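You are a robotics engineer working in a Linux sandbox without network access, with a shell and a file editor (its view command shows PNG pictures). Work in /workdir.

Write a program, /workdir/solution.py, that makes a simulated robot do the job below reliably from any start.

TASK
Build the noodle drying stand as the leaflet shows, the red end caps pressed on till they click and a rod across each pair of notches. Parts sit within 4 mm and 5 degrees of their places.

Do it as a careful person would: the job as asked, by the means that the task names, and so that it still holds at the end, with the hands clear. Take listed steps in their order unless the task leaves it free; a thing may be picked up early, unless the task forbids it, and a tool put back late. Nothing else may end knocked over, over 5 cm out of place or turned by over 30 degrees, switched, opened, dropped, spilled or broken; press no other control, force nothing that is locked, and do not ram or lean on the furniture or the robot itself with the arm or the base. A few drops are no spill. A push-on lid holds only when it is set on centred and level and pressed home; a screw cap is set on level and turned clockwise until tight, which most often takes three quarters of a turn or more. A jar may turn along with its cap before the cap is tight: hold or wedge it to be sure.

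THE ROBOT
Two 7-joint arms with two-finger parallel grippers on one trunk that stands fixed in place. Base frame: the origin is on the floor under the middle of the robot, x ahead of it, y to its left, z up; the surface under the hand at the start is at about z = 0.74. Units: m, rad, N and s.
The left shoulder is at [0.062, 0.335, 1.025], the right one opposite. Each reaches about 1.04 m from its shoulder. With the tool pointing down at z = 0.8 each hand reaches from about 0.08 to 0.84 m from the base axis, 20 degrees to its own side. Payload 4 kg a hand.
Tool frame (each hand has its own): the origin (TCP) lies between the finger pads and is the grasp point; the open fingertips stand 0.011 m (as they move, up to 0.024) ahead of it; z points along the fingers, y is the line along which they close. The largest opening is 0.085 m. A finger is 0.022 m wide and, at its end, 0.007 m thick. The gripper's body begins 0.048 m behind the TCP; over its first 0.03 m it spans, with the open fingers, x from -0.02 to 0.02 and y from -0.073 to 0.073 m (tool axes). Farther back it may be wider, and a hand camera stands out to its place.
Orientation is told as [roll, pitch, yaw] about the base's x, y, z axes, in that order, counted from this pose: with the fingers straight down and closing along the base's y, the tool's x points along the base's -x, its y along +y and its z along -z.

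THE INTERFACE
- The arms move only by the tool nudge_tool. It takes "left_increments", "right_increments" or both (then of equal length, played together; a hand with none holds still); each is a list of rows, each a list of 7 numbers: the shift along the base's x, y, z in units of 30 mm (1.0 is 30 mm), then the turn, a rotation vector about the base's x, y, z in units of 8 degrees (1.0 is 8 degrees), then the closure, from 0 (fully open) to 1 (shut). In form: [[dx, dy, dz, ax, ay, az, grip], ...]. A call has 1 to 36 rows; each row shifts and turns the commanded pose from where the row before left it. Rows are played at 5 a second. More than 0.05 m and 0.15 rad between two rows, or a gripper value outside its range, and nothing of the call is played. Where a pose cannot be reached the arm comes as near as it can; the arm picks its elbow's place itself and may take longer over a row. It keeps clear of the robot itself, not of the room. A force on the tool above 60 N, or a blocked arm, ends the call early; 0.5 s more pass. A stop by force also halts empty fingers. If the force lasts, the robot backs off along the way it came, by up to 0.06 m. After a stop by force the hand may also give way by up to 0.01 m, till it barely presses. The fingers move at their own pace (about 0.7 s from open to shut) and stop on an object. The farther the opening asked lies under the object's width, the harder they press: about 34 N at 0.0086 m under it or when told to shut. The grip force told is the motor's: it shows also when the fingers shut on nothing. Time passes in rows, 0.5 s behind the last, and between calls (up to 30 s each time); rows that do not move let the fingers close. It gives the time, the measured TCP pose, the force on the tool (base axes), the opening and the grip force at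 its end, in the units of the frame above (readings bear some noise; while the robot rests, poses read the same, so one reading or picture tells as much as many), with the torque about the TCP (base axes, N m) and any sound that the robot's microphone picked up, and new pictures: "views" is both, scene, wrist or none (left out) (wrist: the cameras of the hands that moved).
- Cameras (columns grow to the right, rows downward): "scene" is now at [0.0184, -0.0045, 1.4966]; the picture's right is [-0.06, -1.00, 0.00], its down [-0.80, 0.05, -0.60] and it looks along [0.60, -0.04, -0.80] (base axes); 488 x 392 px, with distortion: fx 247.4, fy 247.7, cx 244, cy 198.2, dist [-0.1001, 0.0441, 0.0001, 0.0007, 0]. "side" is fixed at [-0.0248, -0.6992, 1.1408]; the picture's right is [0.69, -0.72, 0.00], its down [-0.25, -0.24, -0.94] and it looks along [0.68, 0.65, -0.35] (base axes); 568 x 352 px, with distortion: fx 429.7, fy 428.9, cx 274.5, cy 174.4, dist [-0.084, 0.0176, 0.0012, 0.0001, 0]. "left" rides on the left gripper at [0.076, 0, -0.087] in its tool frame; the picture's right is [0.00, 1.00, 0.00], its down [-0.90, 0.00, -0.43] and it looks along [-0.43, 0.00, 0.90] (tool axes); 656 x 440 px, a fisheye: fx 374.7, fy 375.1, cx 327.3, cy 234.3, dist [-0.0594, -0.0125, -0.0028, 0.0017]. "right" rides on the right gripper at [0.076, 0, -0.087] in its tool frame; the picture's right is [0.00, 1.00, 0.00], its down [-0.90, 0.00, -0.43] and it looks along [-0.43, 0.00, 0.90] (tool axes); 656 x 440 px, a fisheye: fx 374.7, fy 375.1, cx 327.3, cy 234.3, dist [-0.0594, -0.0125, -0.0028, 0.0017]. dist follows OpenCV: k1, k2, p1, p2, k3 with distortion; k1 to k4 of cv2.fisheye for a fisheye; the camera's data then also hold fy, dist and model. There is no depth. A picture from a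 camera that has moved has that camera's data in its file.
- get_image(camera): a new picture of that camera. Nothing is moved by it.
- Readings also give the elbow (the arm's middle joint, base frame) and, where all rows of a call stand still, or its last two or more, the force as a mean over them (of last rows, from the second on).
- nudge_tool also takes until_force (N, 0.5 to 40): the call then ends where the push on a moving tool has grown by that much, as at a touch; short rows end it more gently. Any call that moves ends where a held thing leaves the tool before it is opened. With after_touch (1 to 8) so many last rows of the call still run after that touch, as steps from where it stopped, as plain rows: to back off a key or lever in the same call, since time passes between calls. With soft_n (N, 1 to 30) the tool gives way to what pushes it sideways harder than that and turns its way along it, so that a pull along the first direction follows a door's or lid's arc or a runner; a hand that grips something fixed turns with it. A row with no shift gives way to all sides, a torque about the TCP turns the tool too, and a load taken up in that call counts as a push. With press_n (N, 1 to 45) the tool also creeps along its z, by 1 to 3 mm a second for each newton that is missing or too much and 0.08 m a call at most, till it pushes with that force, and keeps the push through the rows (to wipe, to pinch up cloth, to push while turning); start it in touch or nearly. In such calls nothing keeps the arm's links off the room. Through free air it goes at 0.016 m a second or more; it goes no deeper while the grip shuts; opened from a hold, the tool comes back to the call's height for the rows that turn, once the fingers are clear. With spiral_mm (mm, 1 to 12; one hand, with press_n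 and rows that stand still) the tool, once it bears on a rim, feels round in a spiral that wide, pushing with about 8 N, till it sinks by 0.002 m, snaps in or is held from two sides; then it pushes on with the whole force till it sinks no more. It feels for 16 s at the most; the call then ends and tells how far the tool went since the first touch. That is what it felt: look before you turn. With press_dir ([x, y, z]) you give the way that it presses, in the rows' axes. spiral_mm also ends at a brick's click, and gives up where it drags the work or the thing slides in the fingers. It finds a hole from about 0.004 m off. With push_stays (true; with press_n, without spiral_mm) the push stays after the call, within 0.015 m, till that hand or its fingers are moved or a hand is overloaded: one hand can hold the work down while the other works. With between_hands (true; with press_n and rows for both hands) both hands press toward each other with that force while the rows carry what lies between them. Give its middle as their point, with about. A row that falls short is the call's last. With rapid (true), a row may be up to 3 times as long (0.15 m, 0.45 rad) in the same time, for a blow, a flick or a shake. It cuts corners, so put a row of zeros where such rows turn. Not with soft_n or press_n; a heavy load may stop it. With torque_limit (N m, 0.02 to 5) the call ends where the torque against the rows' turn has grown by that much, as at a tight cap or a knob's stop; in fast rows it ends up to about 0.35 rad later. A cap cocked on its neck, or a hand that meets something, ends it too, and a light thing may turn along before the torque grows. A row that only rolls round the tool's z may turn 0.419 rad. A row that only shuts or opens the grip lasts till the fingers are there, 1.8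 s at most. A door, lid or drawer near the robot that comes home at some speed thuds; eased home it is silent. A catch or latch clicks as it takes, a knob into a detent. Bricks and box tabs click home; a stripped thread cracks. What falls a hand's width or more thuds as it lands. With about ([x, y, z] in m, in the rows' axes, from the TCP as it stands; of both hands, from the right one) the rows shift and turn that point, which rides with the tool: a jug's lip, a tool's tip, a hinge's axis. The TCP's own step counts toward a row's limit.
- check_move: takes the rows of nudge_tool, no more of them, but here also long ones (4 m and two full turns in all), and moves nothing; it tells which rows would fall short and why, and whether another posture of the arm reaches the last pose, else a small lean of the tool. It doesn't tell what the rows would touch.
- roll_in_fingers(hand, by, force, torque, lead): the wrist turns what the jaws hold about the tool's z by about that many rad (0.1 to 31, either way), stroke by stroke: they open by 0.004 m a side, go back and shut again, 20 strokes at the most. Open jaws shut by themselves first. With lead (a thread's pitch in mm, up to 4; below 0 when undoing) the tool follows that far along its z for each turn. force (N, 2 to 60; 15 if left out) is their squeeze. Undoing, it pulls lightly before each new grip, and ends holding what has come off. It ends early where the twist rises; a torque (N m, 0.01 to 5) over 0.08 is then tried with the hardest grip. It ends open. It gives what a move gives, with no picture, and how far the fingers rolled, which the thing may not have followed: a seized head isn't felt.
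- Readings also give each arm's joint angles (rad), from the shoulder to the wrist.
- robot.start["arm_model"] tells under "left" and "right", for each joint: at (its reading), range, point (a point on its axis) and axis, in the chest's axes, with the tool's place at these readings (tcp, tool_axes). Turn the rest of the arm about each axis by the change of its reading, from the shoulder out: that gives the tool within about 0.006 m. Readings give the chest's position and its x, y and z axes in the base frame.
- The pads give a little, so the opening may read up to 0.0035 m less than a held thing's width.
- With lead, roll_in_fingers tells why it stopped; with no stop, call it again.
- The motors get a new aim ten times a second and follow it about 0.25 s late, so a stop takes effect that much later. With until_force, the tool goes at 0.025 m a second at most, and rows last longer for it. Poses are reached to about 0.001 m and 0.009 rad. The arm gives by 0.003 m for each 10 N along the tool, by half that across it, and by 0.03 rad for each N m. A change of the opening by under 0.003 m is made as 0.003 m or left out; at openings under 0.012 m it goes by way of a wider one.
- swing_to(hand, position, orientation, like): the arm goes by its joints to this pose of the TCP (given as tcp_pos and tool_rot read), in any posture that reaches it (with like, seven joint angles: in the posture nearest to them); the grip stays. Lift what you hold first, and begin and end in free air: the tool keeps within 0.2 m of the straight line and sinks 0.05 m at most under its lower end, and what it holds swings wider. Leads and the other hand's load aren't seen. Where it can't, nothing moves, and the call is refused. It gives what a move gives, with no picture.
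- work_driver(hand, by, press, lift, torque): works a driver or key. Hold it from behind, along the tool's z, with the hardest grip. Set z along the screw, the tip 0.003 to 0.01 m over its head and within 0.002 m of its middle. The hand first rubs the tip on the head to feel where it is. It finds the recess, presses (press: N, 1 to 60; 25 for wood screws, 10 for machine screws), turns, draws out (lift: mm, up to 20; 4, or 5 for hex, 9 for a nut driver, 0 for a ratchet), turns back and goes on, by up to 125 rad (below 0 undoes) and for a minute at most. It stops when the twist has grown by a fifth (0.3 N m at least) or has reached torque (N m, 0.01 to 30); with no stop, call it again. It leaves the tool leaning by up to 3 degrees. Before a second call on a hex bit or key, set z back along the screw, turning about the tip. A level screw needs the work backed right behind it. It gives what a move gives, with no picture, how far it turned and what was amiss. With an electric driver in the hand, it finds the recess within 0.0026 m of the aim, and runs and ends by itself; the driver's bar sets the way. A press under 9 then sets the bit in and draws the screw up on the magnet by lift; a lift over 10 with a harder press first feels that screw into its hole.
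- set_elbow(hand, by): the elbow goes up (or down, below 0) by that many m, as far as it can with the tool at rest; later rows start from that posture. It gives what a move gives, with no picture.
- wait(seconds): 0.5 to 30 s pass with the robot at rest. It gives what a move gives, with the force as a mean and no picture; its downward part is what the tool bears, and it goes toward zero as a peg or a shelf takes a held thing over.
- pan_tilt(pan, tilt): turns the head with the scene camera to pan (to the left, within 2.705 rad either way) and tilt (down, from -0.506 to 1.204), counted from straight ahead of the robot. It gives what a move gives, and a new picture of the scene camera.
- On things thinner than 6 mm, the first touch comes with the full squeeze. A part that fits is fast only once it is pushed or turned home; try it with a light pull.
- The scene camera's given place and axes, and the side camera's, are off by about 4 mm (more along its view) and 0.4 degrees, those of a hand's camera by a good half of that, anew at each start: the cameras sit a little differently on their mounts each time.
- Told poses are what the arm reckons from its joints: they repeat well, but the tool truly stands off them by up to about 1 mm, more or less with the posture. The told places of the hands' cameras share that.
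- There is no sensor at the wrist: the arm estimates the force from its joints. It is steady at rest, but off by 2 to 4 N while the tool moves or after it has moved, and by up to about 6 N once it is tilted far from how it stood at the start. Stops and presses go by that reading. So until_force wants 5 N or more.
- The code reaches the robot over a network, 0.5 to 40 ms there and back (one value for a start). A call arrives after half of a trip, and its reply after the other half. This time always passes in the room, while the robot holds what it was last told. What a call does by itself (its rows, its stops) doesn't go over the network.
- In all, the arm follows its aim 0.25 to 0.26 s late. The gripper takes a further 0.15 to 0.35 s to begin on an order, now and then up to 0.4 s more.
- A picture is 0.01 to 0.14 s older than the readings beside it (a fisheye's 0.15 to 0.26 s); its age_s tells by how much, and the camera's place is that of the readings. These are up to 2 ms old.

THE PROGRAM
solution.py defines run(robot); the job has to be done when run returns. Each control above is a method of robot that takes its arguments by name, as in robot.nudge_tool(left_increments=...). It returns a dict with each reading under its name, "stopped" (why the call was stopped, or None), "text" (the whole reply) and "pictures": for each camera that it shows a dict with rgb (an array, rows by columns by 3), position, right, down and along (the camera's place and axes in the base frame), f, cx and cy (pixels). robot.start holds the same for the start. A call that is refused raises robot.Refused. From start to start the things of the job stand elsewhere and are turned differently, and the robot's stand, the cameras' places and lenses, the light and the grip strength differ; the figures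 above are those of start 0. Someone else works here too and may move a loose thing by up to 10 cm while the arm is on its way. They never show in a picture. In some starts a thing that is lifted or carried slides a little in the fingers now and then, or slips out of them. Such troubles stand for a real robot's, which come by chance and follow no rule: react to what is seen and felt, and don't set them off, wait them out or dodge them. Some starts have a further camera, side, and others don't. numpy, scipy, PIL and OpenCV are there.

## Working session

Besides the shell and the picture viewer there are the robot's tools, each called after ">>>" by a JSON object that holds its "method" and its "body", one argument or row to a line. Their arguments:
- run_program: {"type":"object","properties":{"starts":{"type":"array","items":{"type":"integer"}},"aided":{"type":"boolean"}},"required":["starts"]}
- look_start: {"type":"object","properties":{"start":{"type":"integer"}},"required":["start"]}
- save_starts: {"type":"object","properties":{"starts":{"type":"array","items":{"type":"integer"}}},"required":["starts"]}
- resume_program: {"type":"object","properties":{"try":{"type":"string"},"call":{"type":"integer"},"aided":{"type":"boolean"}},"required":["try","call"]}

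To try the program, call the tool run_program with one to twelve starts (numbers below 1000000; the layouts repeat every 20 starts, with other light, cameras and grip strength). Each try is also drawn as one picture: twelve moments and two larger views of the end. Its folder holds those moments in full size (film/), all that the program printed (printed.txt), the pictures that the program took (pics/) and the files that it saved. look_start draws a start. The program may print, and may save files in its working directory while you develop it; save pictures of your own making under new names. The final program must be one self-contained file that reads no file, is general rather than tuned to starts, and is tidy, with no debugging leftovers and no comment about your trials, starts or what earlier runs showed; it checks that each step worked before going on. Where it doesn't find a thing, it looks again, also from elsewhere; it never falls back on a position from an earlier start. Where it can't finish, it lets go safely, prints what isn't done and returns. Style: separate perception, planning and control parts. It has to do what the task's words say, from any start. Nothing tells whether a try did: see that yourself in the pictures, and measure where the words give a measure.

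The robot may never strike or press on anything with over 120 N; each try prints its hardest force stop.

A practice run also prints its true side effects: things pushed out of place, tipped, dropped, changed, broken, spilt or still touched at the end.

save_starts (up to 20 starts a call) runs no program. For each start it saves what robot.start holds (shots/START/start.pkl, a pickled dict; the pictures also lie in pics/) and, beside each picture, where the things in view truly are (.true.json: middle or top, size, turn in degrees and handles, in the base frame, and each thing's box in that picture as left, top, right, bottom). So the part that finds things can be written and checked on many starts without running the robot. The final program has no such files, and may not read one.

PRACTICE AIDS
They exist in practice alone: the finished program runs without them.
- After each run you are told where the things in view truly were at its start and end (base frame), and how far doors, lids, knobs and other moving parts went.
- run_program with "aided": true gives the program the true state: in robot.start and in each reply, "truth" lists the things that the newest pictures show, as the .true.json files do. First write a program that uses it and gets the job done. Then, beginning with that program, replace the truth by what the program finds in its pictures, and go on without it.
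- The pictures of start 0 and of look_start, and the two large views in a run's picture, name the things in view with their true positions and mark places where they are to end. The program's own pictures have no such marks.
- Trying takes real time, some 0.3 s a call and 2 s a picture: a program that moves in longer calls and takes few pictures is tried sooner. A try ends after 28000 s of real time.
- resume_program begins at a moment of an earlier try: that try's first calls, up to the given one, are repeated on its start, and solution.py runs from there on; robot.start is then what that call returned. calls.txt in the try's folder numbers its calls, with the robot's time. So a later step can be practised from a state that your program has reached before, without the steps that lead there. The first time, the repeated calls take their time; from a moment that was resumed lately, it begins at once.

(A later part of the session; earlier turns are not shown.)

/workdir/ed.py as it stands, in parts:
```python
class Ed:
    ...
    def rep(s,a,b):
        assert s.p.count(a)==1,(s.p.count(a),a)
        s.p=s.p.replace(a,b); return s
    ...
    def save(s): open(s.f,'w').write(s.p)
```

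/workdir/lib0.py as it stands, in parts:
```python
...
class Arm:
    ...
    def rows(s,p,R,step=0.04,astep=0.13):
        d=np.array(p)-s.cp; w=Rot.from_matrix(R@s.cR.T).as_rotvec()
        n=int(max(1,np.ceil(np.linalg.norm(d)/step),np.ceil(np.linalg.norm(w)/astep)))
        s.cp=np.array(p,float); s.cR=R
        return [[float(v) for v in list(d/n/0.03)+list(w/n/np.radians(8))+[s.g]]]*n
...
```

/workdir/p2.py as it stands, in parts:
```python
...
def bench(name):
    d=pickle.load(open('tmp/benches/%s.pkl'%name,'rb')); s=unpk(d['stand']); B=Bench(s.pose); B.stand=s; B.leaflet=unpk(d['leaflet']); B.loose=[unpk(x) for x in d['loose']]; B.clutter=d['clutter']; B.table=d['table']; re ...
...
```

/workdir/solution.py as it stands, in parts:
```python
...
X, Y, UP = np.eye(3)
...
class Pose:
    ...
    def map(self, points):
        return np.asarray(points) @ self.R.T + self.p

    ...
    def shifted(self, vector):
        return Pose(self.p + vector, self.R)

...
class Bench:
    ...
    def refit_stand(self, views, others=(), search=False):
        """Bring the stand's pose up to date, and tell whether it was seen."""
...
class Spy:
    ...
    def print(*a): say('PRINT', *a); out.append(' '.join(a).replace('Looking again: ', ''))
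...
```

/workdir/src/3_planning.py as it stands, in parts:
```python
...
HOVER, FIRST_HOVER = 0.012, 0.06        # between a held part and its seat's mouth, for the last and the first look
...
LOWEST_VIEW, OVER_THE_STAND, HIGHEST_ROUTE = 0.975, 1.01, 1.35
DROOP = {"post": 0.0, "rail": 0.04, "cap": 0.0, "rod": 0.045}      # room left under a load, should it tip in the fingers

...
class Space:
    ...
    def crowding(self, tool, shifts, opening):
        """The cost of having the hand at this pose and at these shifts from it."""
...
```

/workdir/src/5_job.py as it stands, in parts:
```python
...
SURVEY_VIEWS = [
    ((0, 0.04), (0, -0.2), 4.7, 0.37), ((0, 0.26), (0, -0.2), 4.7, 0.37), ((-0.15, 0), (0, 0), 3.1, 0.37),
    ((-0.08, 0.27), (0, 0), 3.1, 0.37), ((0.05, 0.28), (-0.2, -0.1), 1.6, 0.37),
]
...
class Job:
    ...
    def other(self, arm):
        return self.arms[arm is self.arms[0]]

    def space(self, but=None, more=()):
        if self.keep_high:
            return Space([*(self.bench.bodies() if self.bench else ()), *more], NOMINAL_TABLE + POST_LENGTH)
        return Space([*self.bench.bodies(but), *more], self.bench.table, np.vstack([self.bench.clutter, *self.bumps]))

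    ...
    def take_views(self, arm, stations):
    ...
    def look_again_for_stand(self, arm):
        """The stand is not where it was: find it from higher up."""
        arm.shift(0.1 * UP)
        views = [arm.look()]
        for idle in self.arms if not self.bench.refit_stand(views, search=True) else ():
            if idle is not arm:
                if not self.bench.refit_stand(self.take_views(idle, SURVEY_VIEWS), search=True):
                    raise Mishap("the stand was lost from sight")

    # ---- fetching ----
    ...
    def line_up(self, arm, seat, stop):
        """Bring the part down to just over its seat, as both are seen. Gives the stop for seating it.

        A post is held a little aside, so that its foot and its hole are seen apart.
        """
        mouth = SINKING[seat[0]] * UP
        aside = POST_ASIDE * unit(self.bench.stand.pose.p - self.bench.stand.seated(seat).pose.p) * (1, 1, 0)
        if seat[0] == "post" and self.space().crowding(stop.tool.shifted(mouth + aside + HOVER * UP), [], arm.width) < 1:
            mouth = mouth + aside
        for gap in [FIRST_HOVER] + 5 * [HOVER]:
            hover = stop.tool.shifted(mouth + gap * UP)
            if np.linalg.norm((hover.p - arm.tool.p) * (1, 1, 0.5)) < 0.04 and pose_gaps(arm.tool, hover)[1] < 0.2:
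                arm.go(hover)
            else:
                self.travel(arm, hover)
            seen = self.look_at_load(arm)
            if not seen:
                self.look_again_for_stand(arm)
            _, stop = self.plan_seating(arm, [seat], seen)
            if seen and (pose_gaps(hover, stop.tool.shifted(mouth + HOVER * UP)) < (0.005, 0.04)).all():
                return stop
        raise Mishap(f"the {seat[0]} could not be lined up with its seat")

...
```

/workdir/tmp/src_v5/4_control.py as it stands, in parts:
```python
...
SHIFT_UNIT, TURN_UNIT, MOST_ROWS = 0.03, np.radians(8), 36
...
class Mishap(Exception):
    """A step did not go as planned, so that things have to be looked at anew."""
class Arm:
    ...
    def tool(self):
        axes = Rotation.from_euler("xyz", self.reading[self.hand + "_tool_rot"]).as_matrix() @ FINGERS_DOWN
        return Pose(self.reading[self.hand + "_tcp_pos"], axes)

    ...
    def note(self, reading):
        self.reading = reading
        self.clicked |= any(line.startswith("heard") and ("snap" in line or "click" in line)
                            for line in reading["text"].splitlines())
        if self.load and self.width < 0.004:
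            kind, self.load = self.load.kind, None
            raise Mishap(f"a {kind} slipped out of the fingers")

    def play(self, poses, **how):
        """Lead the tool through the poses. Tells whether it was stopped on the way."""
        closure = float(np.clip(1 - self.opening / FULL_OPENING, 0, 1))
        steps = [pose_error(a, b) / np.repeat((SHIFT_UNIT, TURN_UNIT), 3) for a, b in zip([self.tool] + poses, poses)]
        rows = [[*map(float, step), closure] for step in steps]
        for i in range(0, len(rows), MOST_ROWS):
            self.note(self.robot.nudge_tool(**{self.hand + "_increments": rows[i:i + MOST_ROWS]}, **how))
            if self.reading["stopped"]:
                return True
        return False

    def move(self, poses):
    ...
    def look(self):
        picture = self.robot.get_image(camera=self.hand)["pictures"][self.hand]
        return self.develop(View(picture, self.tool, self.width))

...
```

```bash
cd /workdir && sed -n 481,930p src/2_perception.py
```

```text
        score = np.roll(strips, -2, 1) - np.roll(strips, 2, 1)
        row, column = np.unravel_index(score.argmax(), score.shape)
        candidates.append((score.max(), Pose(plan.place(row, column, table, angle), turn(angle * UP))))
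    strength, pose = max(candidates, key=lambda c: c[0])
    if strength < 0.3:
        return None
    return fit_body(Body("leaflet", pose), views, (), LYING_FLAT, reaches=(10, 6, 4, 2)).body


def guess_standing_posts(views, plan, table):
    """Where a post may stand: at every height, brown between two edges as far apart as its own."""
    feet = plan.points(table)
    likely = share(views, feet + 0.14 * UP, "brown") > 0.2
    feet = feet[likely][:30000, None]
    total = count = 0
    for view, z in itertools.product(views if len(feet) else (), np.linspace(0.04, 0.14, 5)):
        aside = POST_RADIUS * unit(np.cross(UP, feet - view.pose.p))
        pixels = [view.project(feet + z * UP + s * aside) for s in (0, 1, -1)]
        flanks = np.minimum(*(view.sample(p, view.materials["edge"]) for p in pixels[1:]))
        shown = view.shows(pixels[0])
        total, count = total + shown * flanks * view.sample(pixels[0], view.materials["brown"]), count + shown
    score = np.zeros(likely.shape, np.float32)
    score.flat[np.flatnonzero(likely)[:30000]] = total / np.maximum(count, 10)
    for _, row, column in plan.peaks(score, 0.02, 0.08, 8):
        yield Pose(plan.place(row, column, table + POST_LENGTH / 2))


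def guess_level_rails(views, plan, level):
    """Where a rail may lie on a level: between two straight edges as long and as far apart as its own."""
    z, shift = level + RAIL_HEIGHT / 2, int(round(RAIL_WIDTH / 2 / plan.step))
    slopes, colour = shading_slopes(views, plan.points(level + RAIL_HEIGHT)), share(views, plan.points(z), "brown")
    best, best_angle = np.zeros((2, plan.size, plan.size), np.float32)
    for angle in np.radians(np.arange(0, 180, 2)):
        across = plan.turned(slopes[..., 0] * np.cos(angle) - slopes[..., 1] * np.sin(angle), angle)
        edges = np.abs(plan.mean(across, RAIL_LENGTH, 0.004))
        inside = ramp(plan.mean(plan.turned(colour, angle), RAIL_LENGTH, 0.006), 0.3, 1)
        score = plan.turned(inside * np.minimum(np.roll(edges, shift, 0), np.roll(edges, -shift, 0)), -angle)
        best_angle[score > best] = angle
        best = np.maximum(best, score)
    peaks = plan.peaks(best, 0.008, 0.008, 200)
    poses = [Pose(plan.place(row, column, z), axes_along(heading(best_angle[row, column]))) for _, row, column in peaks]
    return distinct(poses, 0.015)[:8]


def distinct(poses, spacing):
    """Of the poses of long parts, those that do not repeat the line of an earlier one."""
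    kept = []
    for pose in poses:
        stretch = pose.map(np.outer(both(0.1), UP))
        if all(np.abs(other.unmap(stretch) * (1, 1, 0.05)).max() > spacing for other in kept):
            kept.append(pose)
    return kept


def cap_poses(place):
    """A cap standing at a place, and lying there in any direction."""
    return [Pose(place)] + [Pose(place, axes_along(heading(angle))) for angle in np.arange(6) * np.pi / 6]


def guess_caps(views, plan, table, blockers):
    """Groups of poses at which a cap may be, the likeliest first: one group for each red spot."""
    for z in table + CAP_RADIUS + np.array(CAP_LEVELS):
        red = share(views, plan.points(z), "red", blockers)
        score = plan.mean(red, 0.018, 0.018) - plan.mean(red, 0.06, 0.06)
        for _, row, column in plan.peaks(score, 0.014, 0.2, 8):
            yield cap_poses(plan.place(row, column, z))


class Flanks:
    """The straight edges in some views that may bound a long part of a kind, and bound no known one.

    Each has its view, its eye, its two rays, and the plane (normal, offset) in which the part's axis then lies.
    """

    def __init__(self, kind, views, known):
        tips = [piece.pose.map(np.outer(both(LENGTH[kind]), UP))
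                for body in known for piece in body.pieces() if piece.kind == kind]
        rows = []
        for i, view in enumerate(views):
            rays = np.vstack([view.segments, view.segments[:, ::-1]])
            normals = unit(np.cross(rays[:, 0], rays[:, 1]))
            along = np.linspace(0.1, 0.9, 5)[:, None]
            inside = view.project(view.pose.p + rays[:, :1] * along + rays[:, 1:] * (1 - along)
                                  + 0.009 * normals[:, None])
            colour = (view.sample(inside, view.materials[MATERIAL[kind]]) * view.shows(inside)).mean(1)
            steep = np.abs(normals[:, 2])
            radii = THICKNESS[kind] / 2 * (0.95 * (steep + np.sqrt(1 - steep ** 2)) if kind == "rail" else steep ** 0)
            keep = colour > 0.4
            for ends in tips:
                keep &= np.abs((ends - view.pose.p) @ normals.T - radii).max(0) > 0.0025
            rows += [(i, view.pose.p, *row) for row in zip(rays[keep], normals[keep], radii[keep])]
        self.views, self.eyes, self.rays, self.normals, self.radii = map(np.array, zip(*rows, (0, UP, (X, X), UP, 0)))
        self.offsets = (self.normals * self.eyes).sum(1) + self.radii

    def crossings(self, seed):
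        """For each flank, the two ends of the stretch of axis that it has in common with the seed flank."""
        start = self.eyes[seed] + self.radii[seed] * self.normals[seed]
        depths = (self.offsets - self.normals @ start)[:, None] / (self.normals @ self.rays[seed].T + 1e-9)
        return start + depths[..., None] * self.rays[seed]

    def spans(self, chosen, middles, axes):
        """From where to where the chosen flanks run along each line (or along their own one)."""
        rays, away = self.rays[chosen], (self.eyes[chosen] - middles)[..., None, :]
        slant = (rays * axes[..., None, :]).sum(-1)
        return ((away * axes[..., None, :]).sum(-1) - slant * (away * rays).sum(-1)) / (1 - slant ** 2 + 1e-9)


def trace_stick(kind, flanks, seed, table):
    """The line that most flanks bear out along with the seed flank: (score, pose of the barrel, those flanks)."""
    length, ends = BARREL[kind], flanks.crossings(seed)
    middles, axes = ends.mean(1), unit(ends[:, 1] - ends[:, 0])
    spans = flanks.spans(slice(None), middles, axes)
    near = np.flatnonzero((np.abs(ends[..., 2] - table - 0.11) < 0.11).all(1) & (np.abs(spans) < length).all(1)
                          & (np.linalg.norm(ends[:, 1] - ends[:, 0], axis=1) < length + 0.01)
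                          & (flanks.views != flanks.views[seed]))
    if not len(near):
        return 0, None, near
    middles, axes = middles[near, None], axes[near, None]
    near = np.r_[near, np.flatnonzero((flanks.views == flanks.views[seed])
                                      & (np.abs(flanks.normals @ flanks.normals[seed]) > 0.98))]
    spans = flanks.spans(near, middles, axes)
    misses = ((flanks.normals[near] * middles).sum(-1) - flanks.offsets[near])[..., None] \
        + spans * (flanks.normals[near] * axes).sum(-1)[..., None]
    agree = (np.abs(misses).max(-1) < THICKNESS[kind] / 8) & (np.abs(spans) < length).all(-1)
    lengths, sides = np.ptp(spans, axis=-1) * agree, spans[..., 0] < spans[..., 1]
    best = np.sqrt(((lengths * sides).sum(1) + 0.01) * ((lengths * ~sides).sum(1) + 0.01)).argmax()
    ticks = np.arange(-length, length, 0.004)
    cover = np.zeros((flanks.views.max() + 1, 2, len(ticks)))
    for flank, span, side in itertools.compress(zip(near, np.sort(spans[best]), sides[best]), agree[best]):
        cover[flanks.views[flank], int(side), (ticks > span[0]) & (ticks < span[1])] = 1
    profile = (cover.min(1) + 0.25 * cover.max(1)).sum(0)
    window = np.convolve(profile, np.ones(int(length / 0.004)) / (length / 0.004), "same")
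    middle = ticks[window > 0.98 * window.max()].mean() if window.any() else 0
    return window.max(), Pose(middles[best, 0] + middle * axes[best, 0], axes_along(axes[best, 0])), near[agree[best]]


def trace_sticks(kind, views, table, known):
    """Where the barrel of a long part may be, however it lies or leans: the likeliest first."""
    flanks = Flanks(kind, views, known)
    angles = np.linalg.norm(flanks.rays[:, 0] - flanks.rays[:, 1], axis=1)
    traces, spent = [], angles < 0.1
    for seed in np.argsort(-angles):
        if not spent[seed]:
            traces.append(trace_stick(kind, flanks, seed, table))
            spent[traces[-1][2]] |= traces[-1][0] > 0.4 * len(views)
    traces.sort(key=lambda trace: -trace[0])
    return distinct([pose for score, pose, _ in traces if score > 0.5 + 0.02 * len(views)], 0.004)


def guesses(kind, views, plan, table, known):
    """Groups of poses at which a part may be, the likeliest first: one group for each place.

    The known bodies, the stand first, may grow in number meanwhile.
    """
    if kind == "cap":
        yield from guess_caps(views, plan, table, solids_of(known))
        return
    if kind == "post":
        yield from ([pose] for pose in guess_standing_posts(views, plan, table))
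    turns = {"rod": [0 * X], "post": [0 * X, np.pi * X], "rail": np.outer(np.arange(4), np.pi / 2 * UP)}[kind]
    ways = [Pose().spun(way) @ Pose((LENGTH[kind] - BARREL[kind]) / 2 * UP) for way in turns]
    for level in (table, table + BASE_SIZE[2]) if kind == "rail" else ():
        yield from ([pose @ way for way in ways] for pose in guess_level_rails(views, plan, level))
    count = None
    while count != len(known):
        count = len(known)
        for pose in trace_sticks(kind, views, table, known):
            standing = kind == "post" and abs(pose.axis[2]) > 0.99
            yield [Pose((*pose.p[:2], table + POST_LENGTH / 2))] if standing else [pose @ way for way in ways]
    yield from ([known[0].pose @ seat] for seat in SEATS[kind])


def spine(body):
    return body.pose.map(np.outer(np.linspace(-0.4, 0.4, 9) * LENGTH[body.kind], UP))


def is_upright(part):
    return abs(part.pose.axis[2]) > 0.85


def overlap(part, other):
    return np.percentile(other.distance(spine(part)), 30) < THICKNESS[part.kind] / 2 - 0.003


def has_its_colour(body, views, blockers):
    return share(views, spine(body)[None], MATERIAL[body.kind], blockers).mean() > 0.35


def settle(part, views, others, table):
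    """A found part, put straight where it very nearly stands or lies flat, and a cap the right way round."""
    kind, pose = part.kind, part.pose
    leeway = {"cap": 0.7, "post": 0.04}.get(kind, 0.03)
    upright = np.hypot(*pose.axis[:2]) < leeway
    if not upright and abs(pose.axis[2]) > 1.03 * leeway:
        return part
    axis = unit(pose.axis * ((0, 0, 1) if upright else (1, 1, 0)))
    ways = [axes_along(axis) @ turn(quarter * np.pi / 2 * UP) for quarter in range(4)]
    axes = max(ways, key=lambda R: R[:, 0] @ pose.R[:, 0])
    if kind == "rail" and axes[:, 0] @ pose.R[:, 0] < 0.97:
        return part
    half = np.ptp(part_points(kind) @ axes[2]) / 2
    heights = table + half + np.array([0, BASE_SIZE[2]])
    z = next((z for z in heights if abs(z - pose.p[2]) < (0.01 if kind == "cap" else 0.004)), pose.p[2])
    ways = [Pose((*pose.p[:2], z), axes).spun(flip * X) for flip in (0, np.pi)[:1 + (kind == "cap")]]
    parts = [fit_body(part.at(way), views, others, LYING_FLAT * (1, 1, 0.1, 0.01, 0.01, 2)).body for way in ways]
    return max(parts, key=lambda cap: hollowness(cap, views, others)) if kind == "cap" else parts[0]


def hollowness(cap, views, others):
    """How much the end that should be open looks it: below zero if plain, zero if not in sight."""
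    face = cap.pose @ Pose(-CAP_LENGTH / 2 * UP)
    rings = np.array([ring_edge(face, radius, 12)[:, :3] for radius in (0.0025, 0.0075)])
    ratios = []
    for view in views:
        colours, shown = colour_map(view, rings)
        if unit(face.p - view.pose.p) @ face.axis > 0.25 and shown.all() and not view.hidden(rings[0], others, 0).any():
            ratios.append(np.divide(*colours[..., 0].mean(1)))
    return 0.8 - np.median(ratios) if ratios else 0.0


def could_be_there(part, table, known):
    """Whether a part is not in the table, in a known body or behind the leaflet."""
    for body in known:
        inside = body.pose.unmap(part.pose.p)
        behind = inside[0] > inside[2] * np.tan(LEAFLET_LEAN) - 0.005 and abs(inside[1]) < LEAFLET_WIDTH / 2
        if overlap(part, body) or body.kind == "leaflet" and behind:
            return False
    lowest = part.pose.map(part_points(part.kind))[:, 2].min()
    return lowest > table - 0.012 and part.pose.p[2] > table + THICKNESS[part.kind] / 2 - 0.005


def examine(trials, views, table, known):
    """The best fit that starts from one of some trial bodies at one place, or None if there is no good one."""
    kind, solids = trials[0].kind, solids_of(known)
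    slack = 0.01 + 0.2 * LENGTH[kind] * abs(trials[0].pose.axis[2])
    if not could_be_there(trials[0], table - slack, known) or not has_its_colour(trials[0], views, solids):
        return None
    views = [view for view in views if view.shows(view.project(spine(trials[0])[None])).mean() > 0.3]
    if len(views) < 2:
        return None
    fits = [fit_body(trial, views, solids, LYING_ANYHOW) for trial in trials]
    if kind == "cap":
        poses = cap_poses(most_convincing(fits).pose.p)
        fits = [fit_body(Body(kind, pose), views, solids, LYING_ANYHOW) for pose in poses]
    elif kind == "post" and is_upright(trials[0]):
        if not fits[0].good:
            fits += [fit_body(trial, views, solids, LYING_FLAT, reaches=WIDE_REACHES) for trial in trials]
    elif kind == "rail" or max(fit.sides for fit in fits) > 0.45 and not is_upright(trials[0]):
        fits += [fit_body(scan(trial, views, solids), views, solids, LYING_ANYHOW) for trial in trials]
    fit = most_convincing([fit for fit in fits if could_be_there(fit.body, table, known)])
    return fit if fit and fit.good and has_its_colour(fit.body, views, solids) else None


def find_parts(kind, wanted, views, plan, table, known, last_seen, suspicion):
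    """Up to so many parts of a kind, other than the known bodies, and whether all of them are sure.

    They are sought first where parts were last seen. Doubtful ones count only if no sure ones do.
    suspicion(part) tells what speaks against a part.
    """
    bodies, doubtful = list(known), []

    def take(fit):
        if len(bodies) < len(known) + wanted and could_be_there(fit.body, table, bodies):
            bodies.append(settle(fit.body, views, solids_of(bodies), table))

    places = [[part.pose] for part in last_seen if part.kind == kind]
    for poses in itertools.chain(places, guesses(kind, views, plan, table, bodies)) if wanted else ():
        fit = examine([Body(kind, pose) for pose in poses], views, table, bodies)
        if fit:
            merit = fit.support - 0.1 * suspicion(fit.body)
            if merit > SURE_FIT - 0.1 * is_upright(fit.body):
                take(fit)
            else:
                doubtful.append((merit, fit))
        if len(bodies) == len(known) + wanted:
            break
    sure = len(bodies) == len(known) + wanted
    for _, fit in sorted(doubtful, key=lambda pair: -pair[0]):
        take(fit)
    return bodies[len(known):], sure


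def find_clutter(views, plan, table, known):
    """Points in the low things on the table: those at which the views see a thing that is no known body."""
    grids = [plan.points(table + z) for z in np.arange(0.004, CLUTTER_HEIGHT, 0.007)]
    seen, shown = np.zeros((2, len(grids), plan.size, plan.size))
    for view in views:
        clear = view.clear_of(solids_of(known), 3) * view.unblocked
        image = np.dstack([clear * view.materials["thing"], 0.85 * clear + 0.15 * view.unblocked])
        for i, pixels in enumerate(map(view.project, grids)):
            values = view.sample(pixels, image) * view.in_frame(pixels)[..., None]
            seen[i], shown[i] = seen[i] + values[..., 0], shown[i] + values[..., 1]
    filled = (seen > 0.85 * np.maximum(shown, 2.2)).astype(np.uint8)
    return np.vstack([grid[cv2.morphologyEx(layer, cv2.MORPH_OPEN, np.ones((2, 2), np.uint8)) > 0]
                      for grid, layer in zip(grids, filled)])


def calibrate(views, base):
    """The mounting error of the views' camera and the base's pose, from views of the base.

    Besides these, each view gets a small error of its own, for the arm's posture.
    """
    loose = LYING_FLAT + [0.01, 0.01, 0.005, 0, 0, 0]
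    leeway = np.r_[MOUNT_ERROR, 0.02, 0.02, TABLE_ERROR, 1e-5, 1e-5, 0.1, np.tile(ARM_ERROR, len(views))]
    x = np.zeros(len(leeway))
    for view in views:
        view.remount(x[:6])
    fits = [fit_body(Body("base", base), [view], (), loose, reaches=WIDE_REACHES) for view in views]
    used = [(view, fit.pose) for view, fit in zip(views, fits) if fit.sides > 0.8 and fit.count > 60]
    if len(used) < 5:
        return None
    views, poses = zip(*used)
    base = Pose((*base.p[:2], NOMINAL_TABLE + BASE_SIZE[2] / 2), base.R)
    for attempt in range(4):
        if attempt == 2 and abs(x[8]) < 0.005:
            leeway[8] = TABLE_AS_TOLD
        common = Pose(base.p + x[6:9], turn(x[9:12]) @ base.R)
        slopes, offsets = [], []
        for i, (view, pose) in enumerate(zip(views, poses)):
            m, mine = Matches(view, Body("base", pose), (), 2.0), slice(12 + 6 * i, 18 + 6 * i)
            rows = np.zeros((len(m.points), len(x)))
            rows[:, :6], rows[:, 6:12] = -m.slopes(view.pose), m.slopes(Pose(common.p))
            rows[:, mine] = m.slopes(Pose(view.tool.p))
            lead = np.r_[pose.p - common.p, turn_vector(pose.R @ common.R.T)]
            slopes.append(rows)
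            offsets.append(m.offsets + rows[:, 6:12] @ lead - rows[:, mine] @ x[mine])
        x = x + robust_step(np.vstack(slopes), np.concatenate(offsets), x, leeway, 20.0)
        common = Pose(base.p + x[6:9], turn(x[9:12]) @ base.R)
        poses = [fit_body(Body("base", common), [view.remount(x[:6])], reaches=(4, 2)).pose for view in views]
    return x[:6], common


def fit_load(load, view):
    """The held part's fit in the room's frame. It may have sagged, swung or slid between the pads."""
    def fits(poses, leeway):
        return [fit_body(load.at(view.tool @ pose), [view], (), leeway, view.tool.R, (8, 6, 4, 2)) for pose in poses]

    def merit(fit):
        shift = fit.pose.p - view.tool.map(load.pose.p)
        return fit.support - 20 * np.linalg.norm(shift[:2]) - 8 * max(shift[2], 0)

    def swung(angle):
        return Pose(PINCH, turn(angle * Y)) @ load.pose.shifted(-PINCH)

    sags = [swung(angle).shifted(rise * view.tool.R[2])
            for angle in (0, 0.1, -0.1) for rise in np.arange(-0.015, 0.01, 0.003)]
    plain, sagged = fits([load.pose], AS_GRASPED)[0], max(fits(sags, SAGGED), key=merit)
    best = sagged if merit(sagged) > merit(plain) + 0.07 else plain
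    if plain.good or best.support > 0.8:
        return best
    places = np.linspace(*both(LENGTH[load.kind] - 0.008), int(LENGTH[load.kind] / 0.01) + 1)
    slides = [Pose(PINCH - place * pose.axis, pose.R)
              for pose in map(swung, np.linspace(-1.65, 1.65, 23)) for place in places]
    slid = most_convincing(fits(slides, SLID))
    return slid if slid.support > max(best.support + 0.07, 0.7) else best


def misfit(part, wanted):
    """How far and by what angle a part is off the wanted one."""
    along = part.pose.axis @ wanted.pose.axis
    angle = np.arccos(np.clip(abs(along) if part.kind in ("rail", "rod") else along, -1, 1))
    return np.array([np.linalg.norm(part.pose.p - wanted.pose.p), angle])


class Bench:
    """What is known of the table and of the things on it."""

    def __init__(self, base):
        self.table = base.p[2] - BASE_SIZE[2] / 2
        self.stand, self.leaflet, self.loose = Body("base", base), None, []
        self.clutter = np.zeros((0, 3))
        self.fixtures, self.area = cKDTree(self.clutter), None
        self.phantoms = []          # parts that a close look did not find where they were thought to be

    def bodies(self, but=None):
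        return [body for body in [self.stand, self.leaflet, *self.loose] if body and body is not but]

    def is_in_the_way(self, part):
        """Whether a loose part lies on the base or right beside it."""
        return (np.abs(self.stand.pose.unmap(spine(part))[:, :2]) < BASE_SIZE[:2] / 2 + 0.01).all(1).any()

    def floor_under(self, part):
        on_base = (np.abs(self.stand.pose.unmap(part.pose.p)[:2]) < BASE_SIZE[:2] / 2).all()
        return self.table + BASE_SIZE[2] * on_base

    def lacking(self, kind):
        """How many parts of a kind are neither in the stand nor found."""
        return (len(SEATS[kind]) - sum(seat[0] == kind for seat in self.stand.filled)
                - sum(part.kind == kind for part in self.loose))

    def suspicion(self, part):
        """How many signs there are that a part has been taken for something else."""
        refuted = sum(overlap(part, other) for other in self.phantoms if other.kind == part.kind)
        on_fixture = np.mean(self.fixtures.query(spine(part))[0] < 0.005) > 0.7
        printed = bool(self.leaflet) and self.leaflet.distance(spine(part)).max() < 0.03
        return refuted + int(on_fixture) + int(printed and part.pose.p[2] > self.table + 0.04)

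    def refit_stand(self, views, others=(), search=False):
        """Bring the stand's pose up to date, and tell whether it was seen."""
        others = [*others, *solids_of(self.bodies(self.stand))]
        fit = fit_body(self.stand, views, others)
        for view in views if search else ():
            if fit.sides < 0.6:
                rough = find_base(view)
                rough = max((rough, rough.spun(np.pi * UP)), key=lambda pose: pose.R[:, 0] @ self.stand.pose.R[:, 0])
                fit = fit_body(self.stand.at(Pose([*rough.p[:2], self.stand.pose.p[2]], rough.R)), views, (),
                               LYING_FLAT, reaches=WIDE_REACHES)
        if fit.sides >= 0.6:
            self.stand = fit.body
        return fit.sides >= 0.6

    def check_seat(self, seat, views):
        """Mark a seat as filled or empty where the pictures show it clearly, and tell whether it is filled."""
        wanted, rest = self.stand.seated(seat), self.stand.without(seat)
        fit = fit_body(wanted, views, rest.solids(), SEATED)
        trust = 1.4 if seat in self.stand.filled and len(views) > 1 else 1
        in_place = (misfit(fit.body, wanted) / trust < SEAT_TOLERANCE[seat[0]]).all()
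        if fit.good and in_place:
            self.stand = self.stand.including(seat)
        elif fit.good or fit.count > 20 and (fit.sides < 0.4 or seat[0] == "rod" and fit.ends < 0.3):
            self.stand = rest
        return seat in self.stand.filled

    def survey(self, views):
        """Find everything anew, and tell whether all parts were found for sure."""
        last_seen, self.loose, all_sure = self.loose, [], True
        if not self.refit_stand(views, search=True):
            return False
        for seat in ORDER:
            self.check_seat(seat, views)
        self.leaflet = find_leaflet(views, self.stand.pose) or self.leaflet
        plan = Plan(self.stand.pose.p + 0.05 * Y, 0.55, 0.002)
        for kind in ("rail", "rod", "post", "cap"):
            parts, sure = find_parts(kind, self.lacking(kind), views, plan, self.table, self.bodies(),
                                     last_seen, self.suspicion)
            self.loose, all_sure = self.loose + parts, all_sure and sure
        self.clutter = find_clutter(views, Plan(plan.centre, 0.6, 0.004), self.table, self.bodies())
        return all_sure

    def note_layout(self):
        """Remember what is no part of the kit, and where there is table for sure: amid the kit as it was laid out."""
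        self.fixtures = cKDTree(self.clutter)
        points = [part.pose.map(part_points(part.kind))[::7, :2] for part in [self.stand, *self.loose]]
        if self.leaflet:
            points.append(self.leaflet.pose.map(np.outer(both(LEAFLET_WIDTH), Y))[:, :2])
        self.area = Delaunay(np.vstack(points))
```

```bash
cd /workdir && cp -r src tmp/src_v6 && python - <<'E'
from ed import Ed
Ed('src/3_planning.py').rep('DROOP = {"post": 0.0, "rail": 0.04, "cap": 0.0, "rod": 0.045}      # room left under a load, should it tip in the fingers',
 'DROOP = {"post": 0.0, "rail": 0.04, "cap": 0.0, "rod": 0.045}      # room left under a load, should it tip').save()
e=Ed('src/5_job.py')
e.rep('''        if seat[0] == "post" and self.space().crowding(stop.tool.shifted(mouth + aside + HOVER * UP), [], arm.width) < 1:
            mouth = mouth + aside
''','''        beside = stop.tool.shifted(mouth + aside + HOVER * UP)
        if seat[0] == "post" and self.space().crowding(beside, [], arm.width) < 1:
            mouth = mouth + aside
''')
e.rep('''        views = [arm.look()]
        for idle in self.arms if not self.bench.refit_stand(views, search=True) else ():
            if idle is not arm:
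                if not self.bench.refit_stand(self.take_views(idle, SURVEY_VIEWS), search=True):
                    raise Mishap("the stand was lost from sight")
''','''        if not (self.bench.refit_stand([arm.look()], search=True)
                or self.bench.refit_stand(self.take_views(self.other(arm), SURVEY_VIEWS), search=True)):
            raise Mishap("the stand was lost from sight")
''')
e.rep('"""The stand is not where it was: find it from higher up."""','"""The stand is not where it was: find it from higher up, or else with the other hand\'s camera."""')
e.save()
Ed('src/4_control.py').rep('''            self.note(self.robot.nudge_tool(**{self.hand + "_increments": rows[i:i + MOST_ROWS]}, **how))
''','''            try:
                self.note(self.robot.nudge_tool(**{self.hand + "_increments": rows[i:i + MOST_ROWS]}, **how))
            except self.robot.Refused as refusal:
                raise Mishap(f"a move was refused: {refusal}") from refusal
''').save()
E
./mk.sh; python -m pyflakes solution.py 2>&1 | head; python - <<'E'
import re,ast,collections
s=open('/workdir/solution.py').read()
t=ast.parse(s)
names=set()
for n in ast.walk(t):
    if isinstance(n,(ast.FunctionDef,ast.ClassDef)): names.add(n.name)
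for n in t.body:
    if isinstance(n,ast.Assign):
        for x in ast.walk(n.targets[0]):
            if isinstance(x,ast.Name): names.add(x.id)
c=collections.Counter(re.findall(r'\w+',s))
print([n for n in names if c[n]<2])
print(max(map(len,s.splitlines())))
E
grep -n "open(\|pickle\|truth" solution.py
```

```text
2334 final.py
python3.13: No module named pyflakes
['__matmul__']
120
```

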